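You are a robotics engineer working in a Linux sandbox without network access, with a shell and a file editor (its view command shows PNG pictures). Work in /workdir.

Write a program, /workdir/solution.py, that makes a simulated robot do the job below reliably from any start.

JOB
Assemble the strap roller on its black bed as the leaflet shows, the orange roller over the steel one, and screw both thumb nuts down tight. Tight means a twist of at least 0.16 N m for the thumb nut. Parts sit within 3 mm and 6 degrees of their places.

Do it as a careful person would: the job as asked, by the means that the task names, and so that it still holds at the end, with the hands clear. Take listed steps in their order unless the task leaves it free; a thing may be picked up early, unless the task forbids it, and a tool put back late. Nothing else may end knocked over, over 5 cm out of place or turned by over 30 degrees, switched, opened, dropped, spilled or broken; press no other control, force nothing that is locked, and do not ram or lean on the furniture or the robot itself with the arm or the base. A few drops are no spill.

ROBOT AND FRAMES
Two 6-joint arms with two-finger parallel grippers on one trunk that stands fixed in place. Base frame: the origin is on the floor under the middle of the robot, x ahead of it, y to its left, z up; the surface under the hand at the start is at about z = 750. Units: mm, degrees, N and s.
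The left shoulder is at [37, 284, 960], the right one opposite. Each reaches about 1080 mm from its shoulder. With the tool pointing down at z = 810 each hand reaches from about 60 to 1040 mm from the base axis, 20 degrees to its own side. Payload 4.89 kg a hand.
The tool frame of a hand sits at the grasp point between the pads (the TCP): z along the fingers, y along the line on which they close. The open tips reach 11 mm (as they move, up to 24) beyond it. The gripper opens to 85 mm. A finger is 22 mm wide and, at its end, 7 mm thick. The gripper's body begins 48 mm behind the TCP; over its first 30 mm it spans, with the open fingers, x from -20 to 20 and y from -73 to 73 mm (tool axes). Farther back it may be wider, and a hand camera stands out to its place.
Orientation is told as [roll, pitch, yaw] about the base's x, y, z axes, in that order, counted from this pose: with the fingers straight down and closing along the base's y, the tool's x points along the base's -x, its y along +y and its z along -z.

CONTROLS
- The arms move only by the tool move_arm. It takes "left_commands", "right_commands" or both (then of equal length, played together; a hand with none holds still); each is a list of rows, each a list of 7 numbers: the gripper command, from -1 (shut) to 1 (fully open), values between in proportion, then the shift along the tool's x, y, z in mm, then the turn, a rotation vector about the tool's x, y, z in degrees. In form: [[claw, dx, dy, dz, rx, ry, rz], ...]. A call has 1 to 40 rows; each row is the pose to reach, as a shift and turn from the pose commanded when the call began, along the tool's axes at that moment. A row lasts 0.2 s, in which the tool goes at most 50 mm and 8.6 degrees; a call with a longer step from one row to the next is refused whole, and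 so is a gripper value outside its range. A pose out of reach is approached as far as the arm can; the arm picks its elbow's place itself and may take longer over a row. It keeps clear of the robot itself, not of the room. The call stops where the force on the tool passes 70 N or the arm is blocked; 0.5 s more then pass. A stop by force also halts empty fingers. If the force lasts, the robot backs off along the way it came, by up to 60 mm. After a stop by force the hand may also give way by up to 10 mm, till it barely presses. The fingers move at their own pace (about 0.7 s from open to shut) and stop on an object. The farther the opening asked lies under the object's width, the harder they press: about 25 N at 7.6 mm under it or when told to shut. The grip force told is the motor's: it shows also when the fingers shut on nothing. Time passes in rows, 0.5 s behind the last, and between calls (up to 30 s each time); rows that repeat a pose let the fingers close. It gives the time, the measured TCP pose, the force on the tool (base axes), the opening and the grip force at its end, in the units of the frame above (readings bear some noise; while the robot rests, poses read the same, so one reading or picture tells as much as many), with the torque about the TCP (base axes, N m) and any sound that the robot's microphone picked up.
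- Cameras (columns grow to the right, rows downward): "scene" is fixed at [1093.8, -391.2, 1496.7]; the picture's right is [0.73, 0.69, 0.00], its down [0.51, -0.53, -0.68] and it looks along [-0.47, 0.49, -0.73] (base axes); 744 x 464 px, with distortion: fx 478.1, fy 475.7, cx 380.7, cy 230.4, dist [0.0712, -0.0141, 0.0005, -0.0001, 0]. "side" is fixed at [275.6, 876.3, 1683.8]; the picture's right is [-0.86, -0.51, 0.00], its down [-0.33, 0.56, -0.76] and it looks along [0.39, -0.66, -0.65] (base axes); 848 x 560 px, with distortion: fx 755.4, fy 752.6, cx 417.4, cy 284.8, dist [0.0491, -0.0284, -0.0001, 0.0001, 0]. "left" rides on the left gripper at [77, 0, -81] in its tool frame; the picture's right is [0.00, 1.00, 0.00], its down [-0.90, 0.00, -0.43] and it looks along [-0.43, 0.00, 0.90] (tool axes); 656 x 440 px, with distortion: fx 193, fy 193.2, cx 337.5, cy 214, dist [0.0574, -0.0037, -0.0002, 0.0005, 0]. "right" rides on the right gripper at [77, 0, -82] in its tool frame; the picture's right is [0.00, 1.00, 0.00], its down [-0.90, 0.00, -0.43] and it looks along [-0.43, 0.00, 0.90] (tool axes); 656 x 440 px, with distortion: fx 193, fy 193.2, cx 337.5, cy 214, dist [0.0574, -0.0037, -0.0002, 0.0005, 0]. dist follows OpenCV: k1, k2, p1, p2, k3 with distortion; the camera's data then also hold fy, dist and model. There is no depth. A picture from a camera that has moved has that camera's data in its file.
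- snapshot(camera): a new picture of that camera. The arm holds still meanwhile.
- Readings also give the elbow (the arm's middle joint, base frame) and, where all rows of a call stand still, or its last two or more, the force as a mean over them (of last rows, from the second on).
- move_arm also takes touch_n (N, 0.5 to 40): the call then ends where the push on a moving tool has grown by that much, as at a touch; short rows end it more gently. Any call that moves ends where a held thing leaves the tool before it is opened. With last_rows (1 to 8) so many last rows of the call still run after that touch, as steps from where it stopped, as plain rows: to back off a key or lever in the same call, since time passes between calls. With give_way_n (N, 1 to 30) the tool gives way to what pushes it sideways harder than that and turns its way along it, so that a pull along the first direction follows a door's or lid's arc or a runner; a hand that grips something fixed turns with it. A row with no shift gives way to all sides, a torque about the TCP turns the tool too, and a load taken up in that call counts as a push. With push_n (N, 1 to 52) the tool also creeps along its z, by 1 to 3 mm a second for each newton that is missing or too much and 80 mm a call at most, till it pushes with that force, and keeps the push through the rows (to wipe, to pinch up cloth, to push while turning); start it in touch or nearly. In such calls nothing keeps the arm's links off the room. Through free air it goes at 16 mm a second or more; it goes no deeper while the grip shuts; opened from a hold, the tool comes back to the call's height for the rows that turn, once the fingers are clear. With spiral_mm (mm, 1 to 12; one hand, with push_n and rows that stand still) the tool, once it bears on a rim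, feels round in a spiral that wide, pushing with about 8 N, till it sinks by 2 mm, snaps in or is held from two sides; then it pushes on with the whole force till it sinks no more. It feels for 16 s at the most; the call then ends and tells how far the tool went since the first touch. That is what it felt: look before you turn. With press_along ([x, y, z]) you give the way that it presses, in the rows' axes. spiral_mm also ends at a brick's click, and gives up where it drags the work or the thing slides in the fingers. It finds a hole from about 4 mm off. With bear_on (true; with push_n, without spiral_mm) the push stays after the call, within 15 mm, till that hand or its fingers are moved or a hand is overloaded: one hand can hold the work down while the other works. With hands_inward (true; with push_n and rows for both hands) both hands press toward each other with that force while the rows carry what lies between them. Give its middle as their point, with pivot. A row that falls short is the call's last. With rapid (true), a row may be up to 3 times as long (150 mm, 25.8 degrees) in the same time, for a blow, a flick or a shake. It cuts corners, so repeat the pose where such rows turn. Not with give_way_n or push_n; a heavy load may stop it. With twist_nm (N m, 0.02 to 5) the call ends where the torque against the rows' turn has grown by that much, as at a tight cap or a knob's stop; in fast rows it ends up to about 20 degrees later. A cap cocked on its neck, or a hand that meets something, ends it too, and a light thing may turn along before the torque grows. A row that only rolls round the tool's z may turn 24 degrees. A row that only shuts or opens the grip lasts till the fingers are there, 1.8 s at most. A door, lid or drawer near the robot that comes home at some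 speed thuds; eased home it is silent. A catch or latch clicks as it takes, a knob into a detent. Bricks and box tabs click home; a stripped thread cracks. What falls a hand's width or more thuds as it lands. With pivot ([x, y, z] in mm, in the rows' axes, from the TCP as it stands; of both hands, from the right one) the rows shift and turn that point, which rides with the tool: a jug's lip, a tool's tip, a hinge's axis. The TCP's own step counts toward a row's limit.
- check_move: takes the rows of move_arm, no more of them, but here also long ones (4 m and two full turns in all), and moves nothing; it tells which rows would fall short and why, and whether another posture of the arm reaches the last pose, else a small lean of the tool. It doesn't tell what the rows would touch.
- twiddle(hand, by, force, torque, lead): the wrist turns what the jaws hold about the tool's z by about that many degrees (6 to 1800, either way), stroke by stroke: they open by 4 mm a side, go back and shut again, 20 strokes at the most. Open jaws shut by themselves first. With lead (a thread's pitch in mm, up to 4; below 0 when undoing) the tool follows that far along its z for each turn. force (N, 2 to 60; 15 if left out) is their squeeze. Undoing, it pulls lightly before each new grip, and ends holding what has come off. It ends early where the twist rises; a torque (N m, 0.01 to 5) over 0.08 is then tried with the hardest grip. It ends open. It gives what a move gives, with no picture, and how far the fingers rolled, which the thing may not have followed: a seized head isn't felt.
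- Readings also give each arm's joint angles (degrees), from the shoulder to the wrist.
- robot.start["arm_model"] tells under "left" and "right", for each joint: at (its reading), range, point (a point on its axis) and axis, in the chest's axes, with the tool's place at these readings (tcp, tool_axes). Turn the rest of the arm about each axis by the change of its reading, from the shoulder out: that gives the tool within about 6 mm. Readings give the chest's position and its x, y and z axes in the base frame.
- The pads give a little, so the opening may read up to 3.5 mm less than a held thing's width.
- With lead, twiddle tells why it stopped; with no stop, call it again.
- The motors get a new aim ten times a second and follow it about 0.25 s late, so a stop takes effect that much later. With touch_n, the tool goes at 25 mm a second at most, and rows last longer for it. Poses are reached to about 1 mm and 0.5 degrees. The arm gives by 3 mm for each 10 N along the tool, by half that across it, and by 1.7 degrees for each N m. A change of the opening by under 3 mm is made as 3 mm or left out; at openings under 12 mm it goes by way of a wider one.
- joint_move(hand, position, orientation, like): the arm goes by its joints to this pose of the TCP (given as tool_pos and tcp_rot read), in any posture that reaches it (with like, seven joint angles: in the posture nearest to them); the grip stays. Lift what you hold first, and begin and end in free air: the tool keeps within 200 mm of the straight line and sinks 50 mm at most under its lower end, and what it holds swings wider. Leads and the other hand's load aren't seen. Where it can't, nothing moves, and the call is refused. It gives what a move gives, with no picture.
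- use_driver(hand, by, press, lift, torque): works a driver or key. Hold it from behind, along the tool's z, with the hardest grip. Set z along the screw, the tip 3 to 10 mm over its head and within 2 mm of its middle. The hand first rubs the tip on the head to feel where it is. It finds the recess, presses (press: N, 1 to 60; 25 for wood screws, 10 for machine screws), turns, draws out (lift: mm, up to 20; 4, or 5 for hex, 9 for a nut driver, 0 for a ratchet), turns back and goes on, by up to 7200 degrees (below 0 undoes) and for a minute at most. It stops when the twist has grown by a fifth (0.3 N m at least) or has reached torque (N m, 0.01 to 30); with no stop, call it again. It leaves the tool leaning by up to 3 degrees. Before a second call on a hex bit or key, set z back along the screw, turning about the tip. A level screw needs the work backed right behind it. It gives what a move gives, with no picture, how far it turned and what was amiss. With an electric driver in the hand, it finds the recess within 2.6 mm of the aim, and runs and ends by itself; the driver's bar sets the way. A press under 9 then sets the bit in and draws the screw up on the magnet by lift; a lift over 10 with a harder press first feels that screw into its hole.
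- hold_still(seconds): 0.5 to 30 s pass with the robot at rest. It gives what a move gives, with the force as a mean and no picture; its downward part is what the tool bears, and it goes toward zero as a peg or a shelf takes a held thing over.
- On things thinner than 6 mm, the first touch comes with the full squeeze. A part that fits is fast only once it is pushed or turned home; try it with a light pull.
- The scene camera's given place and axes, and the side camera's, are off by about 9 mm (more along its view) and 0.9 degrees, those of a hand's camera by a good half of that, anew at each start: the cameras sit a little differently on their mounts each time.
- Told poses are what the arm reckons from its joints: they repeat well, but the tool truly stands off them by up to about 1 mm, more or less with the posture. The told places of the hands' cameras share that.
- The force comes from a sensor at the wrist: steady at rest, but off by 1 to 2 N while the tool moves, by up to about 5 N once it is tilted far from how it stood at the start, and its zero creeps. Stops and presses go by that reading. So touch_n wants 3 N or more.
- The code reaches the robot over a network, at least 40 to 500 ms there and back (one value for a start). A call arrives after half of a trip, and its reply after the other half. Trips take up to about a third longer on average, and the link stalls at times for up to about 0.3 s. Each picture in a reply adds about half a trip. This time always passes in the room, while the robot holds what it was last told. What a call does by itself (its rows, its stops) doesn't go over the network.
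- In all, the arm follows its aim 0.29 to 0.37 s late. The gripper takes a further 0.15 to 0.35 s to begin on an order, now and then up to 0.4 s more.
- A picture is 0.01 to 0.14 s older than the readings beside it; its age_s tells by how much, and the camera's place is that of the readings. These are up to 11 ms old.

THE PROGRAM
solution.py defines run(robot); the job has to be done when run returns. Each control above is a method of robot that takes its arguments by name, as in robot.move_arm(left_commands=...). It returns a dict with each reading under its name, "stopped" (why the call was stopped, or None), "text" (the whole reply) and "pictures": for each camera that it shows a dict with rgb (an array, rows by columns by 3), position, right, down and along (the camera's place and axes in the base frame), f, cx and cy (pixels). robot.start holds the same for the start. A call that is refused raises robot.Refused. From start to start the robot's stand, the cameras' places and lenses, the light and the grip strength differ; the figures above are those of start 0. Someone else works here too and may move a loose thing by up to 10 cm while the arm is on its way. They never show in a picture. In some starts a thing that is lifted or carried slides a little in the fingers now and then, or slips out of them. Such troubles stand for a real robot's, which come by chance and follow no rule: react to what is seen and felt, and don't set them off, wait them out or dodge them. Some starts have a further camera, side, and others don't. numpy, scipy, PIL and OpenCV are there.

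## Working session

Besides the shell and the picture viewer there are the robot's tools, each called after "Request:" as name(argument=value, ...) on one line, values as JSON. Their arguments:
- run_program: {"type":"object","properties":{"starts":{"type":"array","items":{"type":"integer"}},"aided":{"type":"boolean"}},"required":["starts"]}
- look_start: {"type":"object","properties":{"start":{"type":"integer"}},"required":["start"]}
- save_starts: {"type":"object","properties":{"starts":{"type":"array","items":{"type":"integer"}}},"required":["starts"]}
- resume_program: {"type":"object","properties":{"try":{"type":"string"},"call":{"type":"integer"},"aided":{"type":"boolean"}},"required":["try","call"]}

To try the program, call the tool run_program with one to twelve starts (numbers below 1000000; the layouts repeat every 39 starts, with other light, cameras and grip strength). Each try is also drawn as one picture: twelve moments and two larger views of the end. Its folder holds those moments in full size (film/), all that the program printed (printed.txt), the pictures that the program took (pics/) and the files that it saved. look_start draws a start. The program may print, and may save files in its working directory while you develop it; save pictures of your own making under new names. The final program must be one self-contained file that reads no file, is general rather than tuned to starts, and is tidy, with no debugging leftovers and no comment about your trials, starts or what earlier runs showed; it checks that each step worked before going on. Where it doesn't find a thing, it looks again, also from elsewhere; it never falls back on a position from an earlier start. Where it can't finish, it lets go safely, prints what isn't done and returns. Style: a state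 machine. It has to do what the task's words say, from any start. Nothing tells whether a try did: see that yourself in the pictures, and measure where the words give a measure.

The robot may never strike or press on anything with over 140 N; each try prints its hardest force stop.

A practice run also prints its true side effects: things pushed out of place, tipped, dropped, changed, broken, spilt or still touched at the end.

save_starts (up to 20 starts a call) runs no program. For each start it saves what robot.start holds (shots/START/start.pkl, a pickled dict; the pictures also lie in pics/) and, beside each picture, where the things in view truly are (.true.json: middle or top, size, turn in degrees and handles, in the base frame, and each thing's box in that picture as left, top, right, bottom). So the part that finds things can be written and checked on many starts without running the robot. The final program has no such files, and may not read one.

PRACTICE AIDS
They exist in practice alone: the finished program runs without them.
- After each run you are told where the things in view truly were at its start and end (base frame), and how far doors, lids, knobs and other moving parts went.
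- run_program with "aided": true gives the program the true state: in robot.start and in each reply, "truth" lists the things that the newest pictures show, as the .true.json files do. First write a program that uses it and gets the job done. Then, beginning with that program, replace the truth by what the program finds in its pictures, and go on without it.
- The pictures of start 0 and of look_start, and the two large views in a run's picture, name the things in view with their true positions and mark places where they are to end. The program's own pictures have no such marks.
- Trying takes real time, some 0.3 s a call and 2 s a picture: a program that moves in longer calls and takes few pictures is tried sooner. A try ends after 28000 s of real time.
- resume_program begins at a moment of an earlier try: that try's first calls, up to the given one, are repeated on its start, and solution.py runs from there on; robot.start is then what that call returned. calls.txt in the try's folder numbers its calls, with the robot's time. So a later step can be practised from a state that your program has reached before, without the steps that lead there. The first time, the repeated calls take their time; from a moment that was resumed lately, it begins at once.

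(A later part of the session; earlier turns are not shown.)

```bash
cd /workdir && for s in 28 29 31 33 34 36 37 38; do echo "#### $s"; grep -c "rose to the torque asked" runs/022_start$s/log.txt; tail -1 runs/022_start$s/calls.txt; cat runs/022_start$s/printed.txt | tail -8; done; cat dev/show.sh; cat dev/trace.py
```

```text
#### 28
6
436 1157.9 s move_arm
#### 29
6
335 890.8 s move_arm
#### 31
6
352 883.5 s move_arm
#### 33
6
355 943.0 s move_arm
#### 34
6
345 891.5 s move_arm
#### 36
6
359 1043.6 s move_arm
#### 37
6
373 980.2 s move_arm
#### 38
6
331 852.1 s move_arm
#!/bin/bash
# show.sh RUN[_START] [from [to]] : compact log
r=${1%%_*}; s=${1#*_}; [ "$s" = "$1" ] && s='*'
f=$(ls -d /workdir/runs/$(printf %03d $r)_start$s | head -1)/log.txt
sed -n "${2:-1},${3:-99999}p" $f | grep -v "TRUTH \(orange p\|cream\|roller bed\)" | sed -E "s/ T=\[[^]]*\]//; s/\{'touch_n': ([0-9.]+)\}/tn\1/; s/stopped in row ([0-9]+) \((left|right) hand\):/row\1/; s/ +/ /g; s/, /,/g; s/(left|right) joints allow a turn about the tool's z of/spin/" | cut -c1-${W:-210}


# ---- development tracing
import pickle, time, traceback
np.set_printoptions(precision=2, suppress=True, linewidth=200)
NAMES={CHEEK:'cheek',STEEL:'steel',RUBBER:'rubber',PAD:'pad',BRIDGE:'bridge',NUT:'nut',GUIDE:'guide',BED:'bed',BOARD:'board'}
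def p6(m): return np.r_[m[:3,3],np.degrees(rotvec(m[:3,:3]))]
def t6(t): return np.r_[t[:3],np.degrees(t[3:])]
class Spy:
    def __init__(s,robot): s.r=robot; s.start=robot.start; s.Refused=robot.Refused; s.n=0; s.pics=0; s.clock=0; s.seen=set(); s.shots=[]
    def __getattr__(s,name):
        f=getattr(s.r,name)
        def g(**kw):
            s.n+=1; r=f(**kw); s.clock=r.get('clock',s.clock)
            if name=='snapshot':
                s.pics+=1; h=kw['camera']; print(f"    #{s.n} pic {s.pics} {h}",s.last[h+'_tool_pos'],s.last[h+'_wrist_force'])
                s.shots.append({k:v for k,v in s.last.items() if k not in('pictures','text')}); pickle.dump(s.shots,open('shots.pkl','wb'))
                for t in r.get('truth') or []:
                    c=tuple(t['centre'])
                    if c not in s.seen and s.pics>15 and 'yaw' in t: print('      TRUTH',t['name'],c,t.get('yaw'),t.get('tilt'))
                    s.seen.add(c)
                return r
            s.last=r
            if name=='hold_still': return r
            h=kw.get('hand') or ('left' if 'left_commands' in kw else 'right')
            o={k:(np.round(v,2).tolist() if not isinstance(v,(str,bool)) else v) for k,v in kw.items() if not k.endswith('commands') and k!='hand'}
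            print(f"    #{s.n} t={r['clock']} {name[:4]} {h[0]} n={len(kw.get(h+'_commands',[]))} {o or ''} p={r[h+'_tool_pos']} r={r[h+'_tcp_rot']} F={r[h+'_wrist_force']} T={r[h+'_ft_torque']} o={r[h+'_opening']}", (r['stopped'] or '').split('; the commanded')[0].replace('the force on the tool changed by as much as was asked','TOUCH'))
            extra=[l for l in r['text'].split('\n') if not l.startswith(('left_','right_','clock','chest'))]
            if name!='move_arm' or 'spiral_mm' in kw or 'sound' in r['text'] or 'heard' in r['text']: print('      TEXT',' | '.join(extra)[:700])
            return r
        return g
def wrap(cls,name,after):
    f=getattr(cls,name)
    def g(self,*a,**k):
        t=time.process_time(); r=f(self,*a,**k); after(self,a,r,time.process_time()-t); return r
    g.__name__=name; setattr(cls,name,g)
_best=best_pose
def best_pose(thing,places,views,scene,spread):
    r=_best(thing,places,views,scene,spread)
    if r[1] is not None: print(f"      best {NAMES[thing.kind]} of {len(places)} ev={r[0]:.2f}",p6(r[1]),'' if thing.pose is None else f"d={t6(difference(r[1],thing.pose))}")
    else: print(f"      best {NAMES[thing.kind]} of {len(places)} none")
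    return r
_plan=plan_transfer
def plan_transfer(part,step,*a,**k):
    t=time.process_time(); r=_plan(part,step,*a,**k)
    if r: print(f"  PLAN {step.name} {r.hand.name} w{r.width} cost {r.cost:.1f} lean {lean_of(r.source@r.grip,-1):.0f} {lean_of(r.target@r.grip,-1):.0f} seat={r.to_seat} target",p6(r.target),f"{time.process_time()-t:.1f}s")
    else: print('  PLAN none',step.name)
    return r
def _cal(s,a,r,t):
    print(f'  CAL {t:.1f}s bed',p6(s.bed.pose),'board',p6(s.board.pose),[t6(h.mount_error) for h in s.hands])
    for p in s.parts:
        if p.pose is not None: print('     ',NAMES[p.kind],p6(p.pose))
wrap(Room,'calibrate',_cal); wrap(Room,'find_parts',_cal)
wrap(Hand,'settle',lambda s,a,r,t:print('      settled err',t6(difference(s.tool,a[0]))))
STATES=[n for n in 'survey choose search approach make_room grasp carry align lower feel screw release check finish tighten recover set_down run_down inspect replan drag'.split() if hasattr(Job,n)]
def freeze(job):
    rm=job.room; ix=lambda l,x: None if x is None else l.index(x); tr=job.transfer
    return dict(n=job.robot.n,hands=[{k:v for k,v in vars(h).items() if k not in('robot','held','reply')} for h in rm.hands],
        things=[dict(vars(t),kind=None,holder=ix(rm.hands,t.holder),base=ix(rm.things,t.base),step=ix(STEPS,t.step)) for t in rm.things],todo=len(job.todo),part=ix(rm.things,job.part),
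        level=rm.level,extra={k:v for k,v in vars(job).items() if isinstance(v,(bool,int,float,str))},transfer=tr and dict(vars(tr),hand=ix(rm.hands,tr.hand)))
import copy
FROZEN=[]
def state(name):
    f=getattr(Job,name)
    def g(self,*a):
        print(f"== {name} [{self.step.name if self.step else ''}] #{self.robot.n} t={self.robot.clock}")
        FROZEN.append((name,copy.deepcopy(freeze(self)))); pickle.dump(FROZEN,open('states.pkl','wb'))
        seat=self.seat if self.surveyed else None; stp=self.step
        try: r=f(self,*a)
        except Trouble as e: print('  TROUBLE',repr(e)); raise
        if name in('lower','feel','run_down','tighten'): print('      height',round(self.height,2),'off',t6(difference(self.part.place(),self.transfer.target)))
        if name=='check' and self.part.pose is not None and self.transfer.to_seat: print('      CHECK',stp.name,'off',t6(difference(nearest_alike(self.part.kind,self.part.place(),seat[:3,:3]),seat)),'seated',self.part.step is not None)
        return r
    g.__name__=name; setattr(Job,name,g)
for _n in STATES: state(_n)
def thaw(robot,fz):
    job=Job.__new__(Job); real=robot.start
    robot.start=pickle.load(open('/workdir/shots/0/start.pkl','rb')); Job.__init__(job,robot); robot.start=real; rm=job.room; robot.n=fz['n']
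    for h,d in zip(rm.hands,fz['hands']): vars(h).update(d)
    for t,d in zip(rm.things,fz['things']):
        vars(t).update(d,kind=t.kind,holder=None if d['holder'] is None else rm.hands[d['holder']],base=None if d['base'] is None else rm.bed,step=None if d['step'] is None else STEPS[d['step']])
        if t.holder: t.holder.held=t
    job.todo=STEPS[len(STEPS)-fz['todo']:] if 'todo' in fz else STEPS[fz['step'] or 0:]; job.part=None if fz['part'] is None else rm.things[fz['part']]
    rm.level=fz['level']; vars(job).update(fz['extra'])
    if fz['transfer']: job.transfer=Transfer(**dict(fz['transfer'],hand=rm.hands[fz['transfer']['hand']]))
    return job
def run(robot):
    import sys; sys.stdout=open('log.txt','w',buffering=1)
    try: Job(Spy(robot)).run()
    except Exception: print(traceback.format_exc()[-1500:])
def rundir(run):
    import glob; r,_,s=str(run).partition('_'); return glob.glob(f'/workdir/runs/{int(r):03d}_start{s or "*"}')[0]
def resumed(robot,run_no,n,name=None):
    import glob,sys; sys.stdout=open('log.txt','w',buffering=1)
    F=pickle.load(open(rundir(run_no)+'/states.pkl','rb'))
    nm,fz=[(nm,z) for nm,z in F if z['n']==n and name in(None,nm)][-1]
    spy=Spy(robot); spy.pics=16; job=thaw(spy,fz); spy.pics=16
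    for h in job.room.hands: h.read(robot.start)
    return job,nm
def go_on(job,nm):
    job.survey=lambda: getattr(job,nm)
    try: job.run()
    except Exception: print(traceback.format_exc()[-1500:])
```

```bash
cd /workdir && grep -E "^==|PLAN|TROUBLE|INJECT|Not done|Done" runs/022_start28/log.txt | cut -c1-200 | head -250
```

```text
== survey [left cheek] #0 t=0
== choose [left cheek] #46 t=79.0
  PLAN left cheek left w42.0 cost 2.1 lean 7 7 seat=True target [821.89 159.2  835.79  -0.02   0.17   0.03] 0.3s
== approach [left cheek] #46 t=79.0
== make_room [left cheek] #51 t=107.2
== grasp [left cheek] #51 t=107.2
== carry [left cheek] #54 t=115.1
== align [left cheek] #55 t=121.8
== lower [left cheek] #59 t=127.8
== lower [left cheek] #60 t=132.0
== feel [left cheek] #61 t=134.1
== lower [left cheek] #63 t=145.8
== release [left cheek] #64 t=149.5
== check [left cheek] #66 t=153.5
== choose [right cheek] #68 t=155.4
  PLAN right cheek left w42.0 cost 2.1 lean 3 3 seat=True target [ 821.29   50.44  835.45   -0.03    0.03 -179.99] 0.1s
== approach [right cheek] #68 t=155.4
== make_room [right cheek] #72 t=164.4
== grasp [right cheek] #72 t=164.4
== carry [right cheek] #75 t=173.3
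  TROUBLE Trouble('the part has left the fingers')
== recover [right cheek] #76 t=176.2
== choose [right cheek] #78 t=180.5
== search [right cheek] #78 t=180.5
== choose [right cheek] #97 t=231.3
  PLAN right cheek left w42.0 cost 1.6 lean 3 3 seat=True target [ 821.29   50.44  835.45   -0.03    0.03 -179.99] 0.1s
== approach [right cheek] #97 t=231.3
== make_room [right cheek] #102 t=260.3
== grasp [right cheek] #102 t=260.3
== carry [right cheek] #105 t=269.2
== align [right cheek] #106 t=274.4
== lower [right cheek] #110 t=281.0
== lower [right cheek] #111 t=285.5
== feel [right cheek] #112 t=287.2
== lower [right cheek] #114 t=297.8
== release [right cheek] #115 t=301.6
== check [right cheek] #117 t=305.6
== choose [steel roller] #119 t=306.8
  PLAN steel roller right w30.0 cost 4.9 lean 18 12 seat=True target [821.88 105.14 824.64 -18.77   0.03 178.8 ] 7.9s
== approach [steel roller] #119 t=306.8
== make_room [steel roller] #124 t=327.8
== grasp [steel roller] #128 t=337.1
== carry [steel roller] #131 t=342.9
== align [steel roller] #132 t=348.4
== lower [steel roller] #136 t=353.5
== release [steel roller] #137 t=362.5
== check [steel roller] #139 t=367.0
== choose [orange roller] #141 t=368.3
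  PLAN orange roller left w30.0 cost 1.1 lean 7 3 seat=True target [821.93 105.09 854.66  -0.02   0.01  -0.2 ] 0.3s
== approach [orange roller] #141 t=368.3
== make_room [orange roller] #146 t=381.7
== grasp [orange roller] #146 t=381.7
== carry [orange roller] #149 t=389.6
== align [orange roller] #150 t=395.3
== lower [orange roller] #155 t=401.6
== release [orange roller] #156 t=407.2
== check [orange roller] #158 t=411.4
== choose [left pressure pad] #160 t=412.7
  PLAN left pressure pad left w14.0 cost 2.3 lean 3 3 seat=True target [821.7  148.32 875.65   0.04  -0.06 179.72] 0.3s
== approach [left pressure pad] #160 t=412.7
== make_room [left pressure pad] #164 t=419.3
== grasp [left pressure pad] #164 t=419.3
== carry [left pressure pad] #167 t=426.7
== align [left pressure pad] #168 t=431.4
== lower [left pressure pad] #173 t=438.9
== release [left pressure pad] #174 t=442.2
== check [left pressure pad] #176 t=446.2
== choose [left pressure pad] #178 t=447.4
== search [left pressure pad] #178 t=447.4
== choose [right pressure pad] #187 t=468.9
  PLAN right pressure pad left w14.0 cost 2.0 lean 3 3 seat=True target [821.3   61.76 875.52  -0.01   0.01  -0.16] 0.3s
== approach [right pressure pad] #187 t=468.9
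== make_room [right pressure pad] #191 t=479.9
== grasp [right pressure pad] #191 t=479.9
== carry [right pressure pad] #194 t=488.1
  TROUBLE Trouble('the part has left the fingers')
== recover [right pressure pad] #195 t=490.2
== choose [right pressure pad] #197 t=494.1
== search [right pressure pad] #197 t=494.1
== choose [right pressure pad] #216 t=537.5
  PLAN right pressure pad left w11.0 cost 22.8 lean 45 45 seat=False target [ 759.58  245.41  787.48    0.08    0.11 -119.99] 7.5s
== approach [right pressure pad] #216 t=537.5
== make_room [right pressure pad] #221 t=565.3
== grasp [right pressure pad] #221 t=565.3
== carry [right pressure pad] #224 t=573.0
== align [right pressure pad] #225 t=579.5
== lower [right pressure pad] #229 t=584.8
== release [right pressure pad] #230 t=586.6
== choose [right pressure pad] #232 t=590.6
== search [right pressure pad] #232 t=590.6
== choose [right pressure pad] #241 t=608.0
  PLAN right pressure pad left w14.0 cost 1.7 lean 3 3 seat=True target [821.3   61.76 875.52  -0.01   0.01  -0.16] 0.3s
== approach [right pressure pad] #241 t=608.0
== make_room [right pressure pad] #245 t=620.3
== grasp [right pressure pad] #245 t=620.3
== carry [right pressure pad] #248 t=628.4
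== align [right pressure pad] #249 t=633.5
== lower [right pressure pad] #253 t=639.6
== release [right pressure pad] #254 t=642.8
== check [right pressure pad] #256 t=646.8
== choose [bridge bar] #258 t=648.0
  PLAN bridge bar left w24.0 cost 1.1 lean 0 0 seat=True target [821.15 104.96 895.62 179.98  -0.35  -0.02] 0.2s
== approach [bridge bar] #258 t=648.0
== make_room [bridge bar] #262 t=654.3
== grasp [bridge bar] #262 t=654.3
== carry [bridge bar] #265 t=662.4
== align [bridge bar] #266 t=667.9
== lower [bridge bar] #270 t=673.4
== release [bridge bar] #271 t=678.4
== check [bridge bar] #273 t=682.6
== choose [left thumb nut] #275 t=683.9
  PLAN left thumb nut right w29.0 cost 7.8 lean 0 0 seat=False target [759.62 -42.59 782.21  -0.12   0.04  90.01] 0.5s
== approach [left thumb nut] #275 t=683.9
== make_room [left thumb nut] #280 t=696.7
== grasp [left thumb nut] #280 t=696.7
== carry [left thumb nut] #283 t=704.1
== align [left thumb nut] #284 t=707.9
== lower [left thumb nut] #289 t=714.4
== release [left thumb nut] #290 t=716.3
== choose [left thumb nut] #292 t=720.3
== search [left thumb nut] #292 t=720.3
== choose [left thumb nut] #301 t=739.9
  PLAN left thumb nut left w29.0 cost 0.9 lean 0 0 seat=True target [821.16 166.1  910.03   0.02  -0.01  89.86] 0.1s
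== approach [left thumb nut] #301 t=739.9
== make_room [left thumb nut] #306 t=756.4
== grasp [left thumb nut] #306 t=756.4
== carry [left thumb nut] #309 t=764.1
== align [left thumb nut] #310 t=769.0
== lower [left thumb nut] #315 t=776.4
== lower [left thumb nut] #316 t=778.5
== feel [left thumb nut] #317 t=780.0
== lower [left thumb nut] #319 t=784.6
== run_down [left thumb nut] #320 t=786.3
== tighten [left thumb nut] #347 t=856.7
== release [left thumb nut] #348 t=897.4
== check [left thumb nut] #350 t=902.1
== choose [right thumb nut] #352 t=903.3
  PLAN right thumb nut right w29.0 cost 4.3 lean 3 3 seat=True target [820.46  43.82 910.    -0.03  -0.02 119.89] 0.2s
== approach [right thumb nut] #352 t=903.3
== make_room [right thumb nut] #357 t=914.6
== grasp [right thumb nut] #357 t=914.6
== carry [right thumb nut] #360 t=922.3
== align [right thumb nut] #361 t=927.8
== lower [right thumb nut] #366 t=933.7
== lower [right thumb nut] #367 t=935.9
== run_down [right thumb nut] #368 t=937.9
== tighten [right thumb nut] #395 t=1008.0
== release [right thumb nut] #396 t=1061.5
== check [right thumb nut] #398 t=1066.2
== choose [left thumb nut] #400 t=1067.5
  PLAN left thumb nut left w29.0 cost 0.9 lean 0 0 seat=True target [821.65 166.1  910.13  -0.08   0.01  89.71] 0.1s
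== approach [left thumb nut] #400 t=1067.5
== make_room [left thumb nut] #405 t=1079.4
== grasp [left thumb nut] #405 t=1079.4
== lower [left thumb nut] #407 t=1085.7
== run_down [left thumb nut] #408 t=1087.2
== tighten [left thumb nut] #411 t=1092.0
== release [left thumb nut] #412 t=1105.4
== check [left thumb nut] #414 t=1109.4
== choose [strap guide] #416 t=1110.7
  PLAN strap guide right w52.0 cost 1.5 lean 7 8 seat=True target [778.98 105.01 821.96   0.02  -0.03  -0.13] 0.2s
== approach [strap guide] #416 t=1110.7
== make_room [strap guide] #421 t=1122.6
== grasp [strap guide] #421 t=1122.6
== carry [strap guide] #424 t=1130.8
== align [strap guide] #425 t=1138.5
== lower [strap guide] #430 t=1144.3
== release [strap guide] #431 t=1147.5
== check [strap guide] #433 t=1151.5
== choose [strap guide] #435 t=1152.8
== finish [strap guide] #435 t=1152.8
Done.
```

View /workdir/runs/022_start33/film.png

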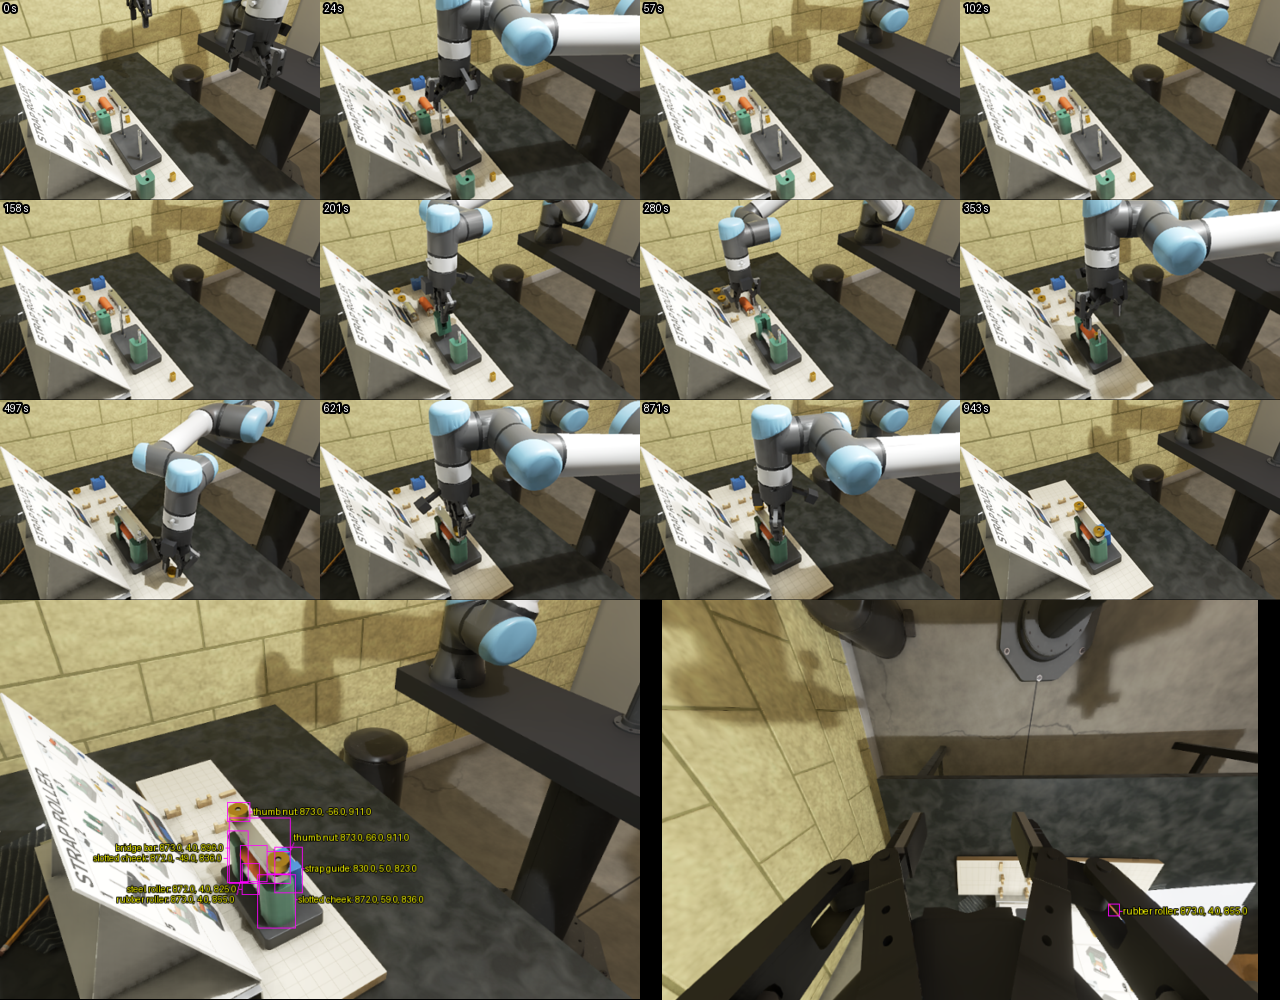

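```bash
cd /workdir && for s in 29 31 33 34 36 37 38; do echo "#### $s"; grep -E "CHECK|^== (search|replan|recover|set_down|drag|feel)|TROUBLE" runs/022_start$s/log.txt | cut -c1-170; done
```

```text
#### 29
      CHECK left cheek off [ 0.4  -0.8   0.18  0.01 -0.04 -0.45] seated True
      CHECK right cheek off [ 0.33 -0.21  0.11 -0.   -0.06 -0.12] seated True
      CHECK steel roller off [ 0.08 -0.14  0.07 -0.12 -0.    0.01] seated True
      CHECK orange roller off [ 0.7  -0.22  0.09  0.03 -0.   -0.19] seated True
      CHECK left pressure pad off [-0.66  0.22 -0.07  0.02 -0.06  0.05] seated True
== search [right pressure pad] #158 t=376.0
== feel [bridge bar] #182 t=433.8
      CHECK bridge bar off [ 0.23  0.04  0.06 -0.06 -0.05  0.03] seated True
== search [left thumb nut] #204 t=480.6
      CHECK left thumb nut off [ 0.22 -0.59  0.95  0.03 -0.54 -0.21] seated True
      CHECK right thumb nut off [ 0.41 -0.02  0.49  0.51 -0.29  9.43] seated True
      CHECK left thumb nut off [ 0.48 -0.84  0.55 -0.43 -0.2  -1.2 ] seated True
      CHECK strap guide off [-0.02 -0.07  0.18 -0.02  0.05 -0.33] seated True
#### 31
      CHECK left cheek off [ 0.15 -0.33  0.08  0.06 -0.    0.22] seated True
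== feel [right cheek] #80 t=165.1
      CHECK right cheek off [ 0.12 -0.13  0.01  0.02 -0.02  0.14] seated True
      CHECK steel roller off [ 0.43  0.55  0.21 -0.09  0.02 -0.21] seated True
      CHECK orange roller off [ 0.35 -0.3   0.05  0.04  0.02  0.02] seated True
== search [left pressure pad] #146 t=328.7
== search [right pressure pad] #173 t=390.3
      CHECK bridge bar off [-0.28  0.55  0.12  0.05 -0.02  0.1 ] seated True
== search [left thumb nut] #216 t=483.6
      CHECK left thumb nut off [ 0.07 -0.91  0.94  0.16 -0.11  9.77] seated True
      CHECK right thumb nut off [ 0.23 -0.37  0.5  -0.3   0.06  0.54] seated True
      CHECK left thumb nut off [ 0.27 -1.21  0.33 -0.38 -0.02  9.58] seated True
      CHECK strap guide off [-0.34  0.14 -0.07 -0.04 -0.01 -0.78] seated True
#### 33
      CHECK left cheek off [ 0.12  0.08  0.08 -0.02  0.03  0.22] seated True
== feel [right cheek] #81 t=192.4
      CHECK right cheek off [ 0.81 -0.34  0.04  0.03 -0.08  0.05] seated True
      CHECK steel roller off [-0.14 -0.34  0.02 -0.03 -0.    0.  ] seated True
      CHECK orange roller off [ 0.32 -0.14  0.02  0.01  0.02  0.07] seated True
== search [left pressure pad] #144 t=346.1
== search [right pressure pad] #171 t=409.2
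      CHECK bridge bar off [-0.03  0.02  0.01  0.   -0.03 -0.42] seated True
== search [left thumb nut] #214 t=509.8
== feel [left thumb nut] #238 t=565.4
      CHECK left thumb nut off [ 0.76 -0.41  0.91  0.61 -0.39 -0.11] seated True
      CHECK right thumb nut off [ 0.49  0.15  0.57 -0.36 -0.57  0.32] seated True
== search [left thumb nut] #327 t=874.6
      CHECK strap guide off [-0.12 -0.59  0.31  0.    0.04 -0.16] seated True
#### 34
      CHECK left cheek off [ 0.88 -0.25  0.09  0.02 -0.01  0.38] seated True
      CHECK right cheek off [-0.22 -0.37 -0.01  0.05  0.04 -0.39] seated True
== feel [steel roller] #103 t=258.0
      CHECK steel roller off [ 0.51 -0.04  0.06 -0.11  0.   -0.33] seated True
      CHECK orange roller off [ 0.23 -0.06  0.09 -0.09 -0.01 -0.03] seated True
== search [left pressure pad] #147 t=350.1
      CHECK right pressure pad off [ 0.17  0.46 -0.05 -0.04  0.02  0.41] seated True
      CHECK bridge bar off [ 0.5  -0.28 -0.    0.12  0.02 -0.6 ] seated True
== search [left thumb nut] #208 t=480.8
      CHECK left thumb nut off [-0.3  -0.31  1.   -0.02  0.35 10.4 ] seated True
      CHECK right thumb nut off [ 0.63 -0.58  0.65 -0.24 -0.1   9.92] seated True
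      CHECK left thumb nut off [ 0.12 -0.57  0.45  0.3  -0.17  6.03] seated True
      CHECK strap guide off [ 0.02 -0.05 -0.14 -0.    0.02 -0.2 ] seated True
#### 36
== feel [left cheek] #61 t=143.4
      CHECK left cheek off [-0.23  0.09  0.1   0.04 -0.06 -0.63] seated True
      CHECK right cheek off [ 0.37 -0.23  0.01  0.04  0.02  0.36] seated True
      CHECK steel roller off [ 0.88 -0.06  0.03 -0.11  0.03 -0.39] seated True
      CHECK orange roller off [ 0.51 -0.44 -0.04 -0.03 -0.01  0.35] seated True
== search [left pressure pad] #145 t=392.9
      CHECK right pressure pad off [-1.16  0.12  0.27 -0.01 -0.06  0.05] seated True
      CHECK bridge bar off [-0.19  0.14  0.03  0.02 -0.02  0.31] seated True
== search [left thumb nut] #206 t=546.6
      CHECK left thumb nut off [ 0.32 -0.41  0.58  0.43  0.1   9.91] seated True
  TROUBLE Trouble('the fingers did not close on the part')
== recover [right thumb nut] #268 t=757.1
== search [right thumb nut] #270 t=761.5
      CHECK right thumb nut off [ 0.63  0.12  0.49  0.14 -0.17  9.92] seated True
      CHECK left thumb nut off [ -0.13  -0.62   0.53   0.19  -0.64 -11.9 ] seated True
      CHECK strap guide off [-0.32 -0.02  0.09 -0.03  0.03 -0.05] seated True
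#### 37
      CHECK left cheek off [ 0.07 -0.1   0.05 -0.08 -0.01  0.15] seated True
      CHECK right cheek off [-0.28  0.1   0.06 -0.06 -0.06  0.3 ] seated True
== search [steel roller] #105 t=265.1
== replan [steel roller] #125 t=321.1
      CHECK steel roller off [ 0.18 -0.51 -0.11 -0.11  0.01 -0.09] seated True
      CHECK orange roller off [ 1.02  0.09  0.12 -0.1  -0.01  0.12] seated True
      CHECK left pressure pad off [-0.47 -0.02 -0.18 -0.08 -0.05  0.17] seated True
      CHECK right pressure pad off [-0.28 -0.22 -0.11  0.01  0.02 -0.65] seated True
      CHECK bridge bar off [ 0.41 -0.37  0.13  0.02  0.02  0.02] seated True
== search [left thumb nut] #225 t=535.3
      CHECK left thumb nut off [ 0.02 -0.75  0.92 -0.13  0.12 -9.16] seated True
      CHECK right thumb nut off [ 0.31 -0.4   0.58 -0.27 -0.38  9.72] seated True
      CHECK left thumb nut off [ 0.43 -0.86  0.76  0.06 -0.72  8.38] seated True
== search [strap guide] #346 t=911.8
      CHECK strap guide off [ 0.05 -0.16  0.08 -0.02  0.01  0.12] seated True
#### 38
      CHECK left cheek off [ 0.06 -0.53  0.02 -0.    0.02  0.04] seated True
      CHECK right cheek off [ 0.59 -0.18  0.12 -0.04  0.08 -0.04] seated True
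      CHECK steel roller off [ 0.02 -0.28  0.19  0.06  0.02 -0.06] seated True
      CHECK orange roller off [ 0.52  0.44  0.1  -0.04 -0.02  0.4 ] seated True
      CHECK left pressure pad off [-0.47 -0.19 -0.09 -0.02 -0.02  0.33] seated True
      CHECK right pressure pad off [-0.74 -0.18 -0.05 -0.03 -0.1  -0.07] seated True
      CHECK bridge bar off [ 0.38  0.36  0.04 -0.07 -0.   -0.17] seated True
== search [left thumb nut] #192 t=436.4
      CHECK left thumb nut off [-0.01 -0.45  0.96  0.02 -0.23 -0.08] seated True
      CHECK right thumb nut off [  0.21  -1.19   0.99  -0.27  -0.24 -10.2 ] seated True
      CHECK left thumb nut off [ 0.96 -0.37  0.8  -0.18  0.19 14.98] seated True
      CHECK strap guide off [ 0.08  0.15 -0.01 -0.07  0.04  0.  ] seated True
```

```bash
cd /workdir && n=$(grep -n "did not close" runs/022_start36/log.txt | cut -d: -f1); W=230 dev/show.sh 22_36 $((n-30)) $((n+45))
```

```text
bash: 468
469: arithmetic syntax error in expression (error token is "469")
```

```bash
cd /workdir && n=$(grep -n "== search \[steel" runs/022_start37/log.txt | cut -d: -f1); W=230 dev/show.sh 22_37 $((n-30)) $((n+70)); echo ......; n=$(grep -n "== search \[strap" runs/022_start37/log.txt | cut -d: -f1); W=230 dev/show.sh 22_37 $((n-20)) $((n+30))
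```

```text
 #90 t=230.9 move l n=7 p=[809.3,-128.3,817.2] r=[18.1,-2.8,-90.8] F=[-0.1,-0.3,-0.9] o=46.8 
 #91 t=232.6 move l n=2 p=[809.3,-128.3,817.2] r=[18.1,-2.8,-90.8] F=[-0.2,0.0,-1.0] o=34.9 
== grasp [steel roller] #91 t=232.6
 #92 t=234.6 move l n=3 tn5.0 p=[812.1,-128.8,809.0] r=[18.1,-2.8,-90.8] F=[-0.6,-0.2,-0.9] o=34.9 
 #93 t=236.3 move l n=2 p=[812.1,-128.7,808.9] r=[18.0,-2.7,-90.9] F=[-1.8,0.4,-0.5] o=30.0 
 #94 t=238.3 move l n=5 tn15.0 p=[811.9,-128.5,834.4] r=[18.0,-2.7,-90.8] F=[-0.3,0.0,-4.5] o=30.0 
== carry [steel roller] #94 t=238.3
 #95 t=243.7 move l n=22 p=[771.1,106.3,941.5] r=[-0.1,-2.9,-90.0] F=[-0.4,-0.1,-3.5] o=30.0 
== align [steel roller] #95 t=243.7
 #97 pic 22 left [771.2,106.2,941.3] [-0.3,0.0,-3.6]
 best steel of 1 ev=0.61 [ -0.47 0.02 16.74 -126.33 -126.61 1.68] d=[-0.56 0.02 0.31 0. -1.24 0.01]
 best steel of 3 ev=0.59 [ -0.96 0.06 17.36 -126.41 -127.09 1.07] d=[-1.06 0.06 0.92 0.01 -1.79 0.19]
 best bed of 1 ev=0.72 [759.89 104.97 774.42 0.05 -0. -0.11] d=[-0.03 0.16 -0.02 0.03 -0.01 -0.06]
 #98 t=248.2 move l n=5 p=[771.6,106.2,909.0] r=[0.2,-1.5,-90.0] F=[-0.4,-0.1,-3.5] o=30.0 
 #99 t=249.3 move l n=1 p=[771.6,106.2,909.1] r=[0.2,-1.5,-90.0] F=[-0.3,0.0,-3.4] o=30.0 
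 settled err [-0.04 -0.09 -0.05 0.02 -0.16 -0. ]
== lower [steel roller] #99 t=249.3
 #100 t=257.9 move l n=40 tn5.0 p=[771.8,106.0,844.8] r=[0.2,-1.4,-90.0] F=[-0.6,-0.2,-3.0] o=30.0 row38 TOUCH
 height 2.64 off [ 0.21 -0.26 2.64 0.12 -0.16 -0. ]
== lower [steel roller] #100 t=257.9
 #101 t=259.4 move l n=4 tn5.0 p=[771.9,106.0,844.6] r=[0.2,-1.3,-90.0] F=[-0.3,-0.2,-2.2] o=30.0 row4 TOUCH
 height 2.44 off [ 0.31 -0.23 2.44 0.22 -0.16 -0. ]
== release [steel roller] #101 t=259.4
 #102 t=261.8 move l n=2 p=[771.9,106.0,844.6] r=[0.2,-1.4,-90.0] F=[-0.6,0.0,-0.2] o=40.3 
 #103 t=263.9 move l n=6 p=[772.0,107.3,899.7] r=[0.2,-1.4,-90.0] F=[-0.6,-0.2,-0.4] o=40.3 
== check [steel roller] #103 t=263.9
 #105 pic 23 left [771.9,107.4,899.5] [-0.5,-0.2,-0.6]
 best bed of 1 ev=0.74 [760.01 105.02 774.59 0.03 0. -0.07] d=[ 0.09 -0.09 0.17 -0.02 0. 0.05]
 best steel of 1 ev=0.50 [771.57 106.54 826.6 1.26 -0.13 0.38] d=[-0.41 1.39 -1.28 0.99 0.03 0.5 ]
== choose [steel roller] #105 t=265.1
== search [steel roller] #105 t=265.1
 #106 t=274.1 move l n=38 p=[771.1,110.7,914.7] r=[0.0,-9.9,100.0] F=[-0.7,-0.2,-1.4] o=85.3 
 #108 pic 24 left [771.1,110.8,914.4] [-0.7,-0.4,-1.3]
 #109 t=280.5 move l n=17 p=[738.1,104.0,945.5] r=[0.0,-20.1,-0.1] F=[-0.2,0.4,-0.9] o=85.3 
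 #111 pic 25 left [738.1,104.0,945.4] [-0.2,0.4,-0.9]
 #112 t=286.4 move l n=17 p=[770.0,98.8,915.0] r=[0.0,-10.0,-99.9] F=[-0.3,0.5,0.4] o=85.3 
 #114 pic 26 left [770.1,98.8,914.9] [-0.3,0.2,0.4]
 best steel of 7 ev=0.22 [807.08 105.98 818.29 -0.07 0.02 167.9 ] 
 best steel of 4 ev=0.56 [771.85 104.93 828.47 -3.22 2.29 -0.83] 
 best steel of 10 ev=0.57 [771.8 106.2 825.1 0.32 143.97 0.5 ] 
== choose [steel roller] #114 t=287.7
 PLAN steel roller right w30.0 cost 1.1 lean 6 8 seat=True target [771.76 105.32 825.59 0.01 -0.04 179.93] 0.1s
== approach [steel roller] #114 t=287.7
 #115 t=299.5 move l n=17 p=[429.2,379.8,1099.7] r=[0.0,0.0,-0.1] F=[-0.5,-0.4,-0.3] o=85.3 
 #116 t=304.6 move r n=19 p=[766.5,101.2,896.0] r=[-3.8,-4.3,89.9] F=[-0.4,-0.3,0.0] o=46.0 
 #118 pic 27 right [766.6,101.1,896.3] [-0.9,-0.5,-0.2]
 best steel of 1 ev=0.72 [771.98 104.8 828.45 -3.21 2.28 -0.38] d=[ 0.13 -0.13 -0.02 0.02 -0. 0.46]
 #119 t=307.4 move r n=1 p=[767.5,99.1,897.4] r=[-3.8,-4.3,89.8] F=[-0.2,-0.4,-0.7] o=46.4 
== make_room [steel roller] #119 t=307.4
== grasp [steel roller] #119 t=307.4
 #120 t=311.1 move r n=14 tn5.0 p=[771.1,102.7,842.8] r=[-3.7,-4.3,90.3] F=[-0.2,-0.2,-0.4] o=46.0 
 #121 t=313.1 move r n=2 p=[771.2,102.7,842.8] r=[-3.7,-4.3,90.3] F=[-0.8,-0.6,0.7] o=30.0 
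 #122 t=316.8 move r n=14 tn15.0 p=[771.3,102.9,910.5] r=[-3.7,-4.2,90.3] F=[-0.4,-0.2,-3.8] o=30.0 
== carry [steel roller] #122 t=316.8
 #123 t=319.8 move r n=8 p=[772.2,103.0,939.0] r=[0.0,-7.5,89.9] F=[-0.1,-0.4,-3.6] o=30.0 
== align [steel roller] #123 t=319.8
 #125 pic 28 right [772.2,102.9,938.8] [-0.3,-0.4,-3.7]
 best steel of 1 ev=0.60 [ -2.22 -0.11 16.38 -124.6 -124.52 5.71] d=[-1.21 -0.11 1.89 -0.01 -2.26 -0.16]
 best steel of 3 ev=0.64 [ -3.03 -0.07 18.21 -125.76 -125.75 3.18] d=[-2.02 -0.07 3.72 0.01 -4.59 -0.13]
== replan [steel roller] #125 t=321.1
 PLAN steel roller right w30 cost 0.5 lean 7 5 seat=True target [771.76 105.32 825.59 0.01 -0.04 179.93] 0.0s
== carry [steel roller] #125 t=321.1
 #126 t=323.9 move r n=6 p=[771.9,101.1,941.1] r=[0.2,-5.0,89.9] F=[0.0,-0.2,-3.5] o=30.0 
== align [steel roller] #126 t=323.9
 #128 pic 29 right [771.8,101.1,941.0] [0.0,-0.4,-3.5]
 best steel of 1 ev=0.64 [ -2.73 -0.18 17.79 -125.46 -125.82 3.45] d=[-0.52 -0.07 1.42 0.02 -2.09 0.2 ]
 best steel of 3 ev=0.65 [ -3.28 -0.15 18.48 -125.74 -126.04 2.9 ] d=[-1.06 -0.04 2.1 0.03 -2.59 0.17]
 best bed of 1 ev=0.71 [760.26 105.53 774.41 -0.03 0.01 -0.06] d=[ 0.25 0.51 -0.19 -0.05 0.01 0.01]
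 #129 t=327.7 move r n=5 p=[772.1,101.6,910.3] r=[0.0,-3.0,90.0] F=[-0.6,-0.6,-4.0] o=30.0 
 #130 t=328.8 move r n=1 p=[772.1,101.6,910.3] r=[0.0,-3.0,90.0] F=[-0.5,-0.5,-3.7] o=30.0 
 settled err [ 0.29 -0.55 0.28 -0.16 -0.05 -0.2 ]
== lower [steel roller] #130 t=328.8
 #131 t=337.7 move r n=40 tn5.0 p=[772.3,101.7,843.6] r=[0.0,-3.5,90.0] F=[0.1,-0.3,-2.0] o=30.0 row40 TOUCH
 height 0.6 off [ 0.51 -0.35 0.6 0.34 -0.04 -0.2 ]
== release [steel roller] #131 t=337.7
 #132 t=340.1 move r n=2 p=[772.2,100.9,843.9] r=[0.1,-2.7,89.9] F=[0.1,-0.5,0.0] o=40.3 
 #133 t=342.3 move r n=6 p=[772.2,98.3,898.7] r=[0.1,-2.7,89.9] F=[-0.1,-0.2,-0.7] o=40.3 
== check [steel roller] #133 t=342.3
 #135 pic 30 right [772.1,98.3,898.5] [-0.4,0.0,-0.3]
 best bed of 1 ev=0.74 [760.36 105.61 774.48 -0.04 0.02 0.01] d=[ 0.25 0.19 0.07 -0.01 0.01 -0.03]
 best steel of 1 ev=0.77 [772.14 104.98 825.21 0. 0.47 179.91] d=[-0.34 -0.54 -0.8 -0.61 0.04 0.08]
 CHECK steel roller off [ 0.18 -0.51 -0.11 -0.11 0.01 -0.09] seated True
== choose [orange roller] #135 t=343.6
 PLAN orange roller left w30.0 cost 0.7 lean 0 0 seat=True target [772.24 106.08 855.47 -0.04 0.02 0.01] 0.1s
== approach [orange roller] #135 t=343.6
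 #136 t=348.9 move r n=18 p=[429.1,-380.2,1101.4] r=[-0.3,-0.3,0.0] F=[0.0,0.0,-0.9] o=40.3 
 #137 t=353.4 move l n=18 p=[754.9,-130.9,860.3] r=[-0.2,-0.1,-90.4] F=[-0.1,0.0,-0.2] o=46.4 
 #139 pic 31 left [755.1,-130.6,860.6] [-0.1,0.1,-0.2]
 best rubber of 1 ev=0.63 [ 757.38 -129.61 793.39 -0.07 0.27 179.86] d=[ 0.07 0.15 0.23 -0.03 0. 0.14]
 best rubber of 1 ev=0.63 [ 757.36 -129.61 793.42 -0.07 0.28 179.98] d=[-0.02 0.01 0.02 -0. 0. 0.12]
 best pad of 1 ev=0.64 [723.18 -21.72 788.58 -0.02 0.05 -2.43] d=[ 0.09 0.1 -0. -0. 0. -2.27]
 #140 t=356.1 move l n=1 p=[757.4,-129.0,862.4] r=[-0.2,-0.2,-90.3] F=[-0.3,-0.1,-0.4] o=46.4 
== make_room [orange roller] #140 t=356.1
== grasp [orange roller] #140 t=356.1
 #141 t=360.2 move l n=14 tn5.0 p=[757.7,-129.5,807.6] r=[-0.2,-0.2,-90.3] F=[-0.6,-0.2,0.0] o=46.4 
 #142 t=362.1 move l n=2 p=[757.6,-129.3,807.4] r=[0.2,0.1,-90.3] F=[-0.4,0.1,0.2] o=29.6 
 #143 t=364.0 move l n=5 tn15.0 p=[757.5,-129.3,832.4] r=[0.3,0.1,-90.3] F=[-0.5,-0.1,-1.6] o=29.6 
== carry [orange roller] #143 t=364.0
 #144 t=369.7 move l n=23 p=[772.1,106.6,938.9] r=[0.2,0.1,-90.3] F=[-0.6,-0.2,-1.6] o=29.6 
== align [orange roller] #144 t=369.7
 #146 pic 32 left [772.1,106.5,938.9] [-0.4,-0.2,-1.6]
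......
== tighten [left thumb nut] #337 t=882.5
 #338 t=896.7 twid l n=0 {'by': 720.0,'lead': 1.25,'torque': 0.26} p=[772.0,166.0,933.1] r=[-0.1,0.3,-48.7] F=[-0.7,0.4,-0.3] o=45.1 the twist at the wrist rose to the torque asked for
 TEXT fingers rolled: 5.0 | strokes: 2 | stopped: the twist at the wrist rose to the torque asked for
 height -0.4 off [0. 0. 0. 0. 0. 0.]
== release [left thumb nut] #338 t=896.7
 #339 t=898.5 move l n=2 p=[772.0,166.0,933.1] r=[-0.1,0.3,-48.7] F=[-0.6,0.4,-0.1] o=39.3 
 #340 t=900.6 move l n=6 p=[772.3,165.9,987.9] r=[-0.1,0.3,-48.7] F=[-1.0,0.4,-1.0] o=39.3 
== check [left thumb nut] #340 t=900.6
 #342 pic 55 left [772.3,165.8,987.9] [-1.0,0.5,-1.1]
 best bed of 1 ev=0.68 [759.89 104.75 774.39 -0. 0.02 -0.03] d=[-0.1 -0.68 -0.05 0. 0.02 0.17]
 best nut of 3 ev=0.66 [772.65 165.55 911.68 -0.51 -0.6 98.34] d=[ 0.14 -0.55 0.74 0.18 -0.81 9.74]
 CHECK left thumb nut off [ 0.43 -0.86 0.76 0.06 -0.72 8.38] seated True
== choose [strap guide] #342 t=902.3
 PLAN strap guide right w52.0 cost 1.6 lean 7 7 seat=True target [729.9 104.76 822.9 -0. 0.02 -0.03] 0.3s
== approach [strap guide] #342 t=902.3
 #343 t=906.4 move l n=12 p=[429.7,380.4,1099.4] r=[-0.1,-0.2,-0.1] F=[-0.8,0.3,-0.4] o=39.3 
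 #344 t=910.5 move r n=16 p=[731.2,-283.1,867.5] r=[0.1,-7.3,90.2] F=[-0.7,0.3,0.7] o=68.0 
 #346 pic 56 right [731.0,-283.3,867.6] [-0.6,0.2,0.7]
 best guide of 1 ev=0.43 [ 730.49 -274.64 798.25 -0.07 0.08 89.75] d=[ 0.29 0.47 0.03 -0.02 -0.01 -0.14]
== choose [strap guide] #346 t=911.8
== search [strap guide] #346 t=911.8
 #347 t=914.1 move r n=5 p=[734.1,-276.4,896.2] r=[0.1,-9.9,100.0] F=[-0.7,-0.1,0.8] o=85.3 
 #349 pic 57 right [733.8,-276.5,896.2] [-0.6,-0.2,0.9]
 #350 t=920.0 move r n=17 p=[712.7,-277.9,894.9] r=[-0.1,-19.9,0.2] F=[-0.4,0.7,-0.2] o=85.3 
 #352 pic 58 right [712.7,-277.7,894.8] [-0.6,0.6,-0.4]
 #353 t=925.9 move r n=17 p=[729.4,-273.8,896.6] r=[0.1,-10.2,-100.1] F=[-0.3,0.2,0.1] o=85.3 
 #355 pic 59 right [729.5,-273.7,896.8] [-0.3,0.4,0.1]
 best guide of 10 ev=0.60 [ 730.46 -275.06 798.16 -0.06 0.05 89.88] 
 best guide of 4 none
 best guide of 10 ev=0.60 [ 730.48 -275.21 798.24 -0.49 0.36 89.77] 
== choose [strap guide] #355 t=927.1
 PLAN strap guide right w52.0 cost 1.6 lean 7 7 seat=True target [729.9 104.76 822.9 -0. 0.02 -0.03] 0.3s
== approach [strap guide] #355 t=927.1
 #356 t=942.9 move r n=31 p=[730.7,-282.9,867.4] r=[0.1,-7.5,90.0] F=[0.0,0.3,1.0] o=68.0 
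 #358 pic 60 right [730.6,-282.9,867.4] [0.1,0.3,1.4]
 best guide of 1 ev=0.43 [ 730.68 -274.81 798.16 -0.08 0.06 89.74] d=[ 0.21 0.25 0. -0.02 -0.01 -0.14]
 #359 t=945.6 move r n=1 p=[730.6,-282.9,867.4] r=[0.1,-7.5,89.9] F=[0.1,0.1,1.1] o=68.0 
== make_room [strap guide] #359 t=945.6
== grasp [strap guide] #359 t=945.6
 #360 t=949.4 move r n=14 tn5.0 p=[730.4,-275.3,813.1] r=[0.2,-7.5,89.9] F=[-0.2,0.0,1.2] o=68.0 
 #361 t=952.3 move r n=2 p=[730.4,-275.4,813.3] r=[0.1,-7.5,89.9] F=[-0.1,-0.1,1.3] o=52.1 
 #362 t=954.2 move r n=5 tn15.0 p=[729.7,-275.9,838.0] r=[0.1,-7.5,89.9] F=[-0.3,0.0,-0.2] o=52.1 
== carry [strap guide] #362 t=954.2
 #363 t=961.9 move r n=33 p=[727.0,104.9,866.3] r=[0.1,-7.6,0.2] F=[-0.6,0.2,-0.6] o=52.1 
== align [strap guide] #363 t=961.9
 #365 pic 61 right [727.0,104.8,866.4] [-0.6,0.1,-0.6]
 best guide of 1 ev=0.75 [ 1.22 -0.08 14.85 -0.08 -172.53 -0.23] d=[-0.42 -0.08 -0.2 0.04 -0.1 -0.08]
 best guide of 3 ev=0.74 [ 0.87 -0.1 15.11 -0. -171.39 -0.19] d=[-0.77 -0.1 0.05 0.02 1.04 -0.03]
 best bed of 1 ev=0.80 [760.42 105.18 774.64 0.01 0.01 -0.2 ] d=[ 0.54 0.43 0.24 0.01 -0.01 -0.17]
 #366 t=965.4 move r n=3 p=[730.0,105.2,853.9] r=[0.1,-7.6,-0.3] F=[-0.4,1.0,-0.3] o=52.1 
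 #367 t=966.5 move r n=1 p=[730.1,105.3,854.0] r=[0.1,-7.6,-0.3] F=[-0.8,0.7,-0.5] o=52.1 
```

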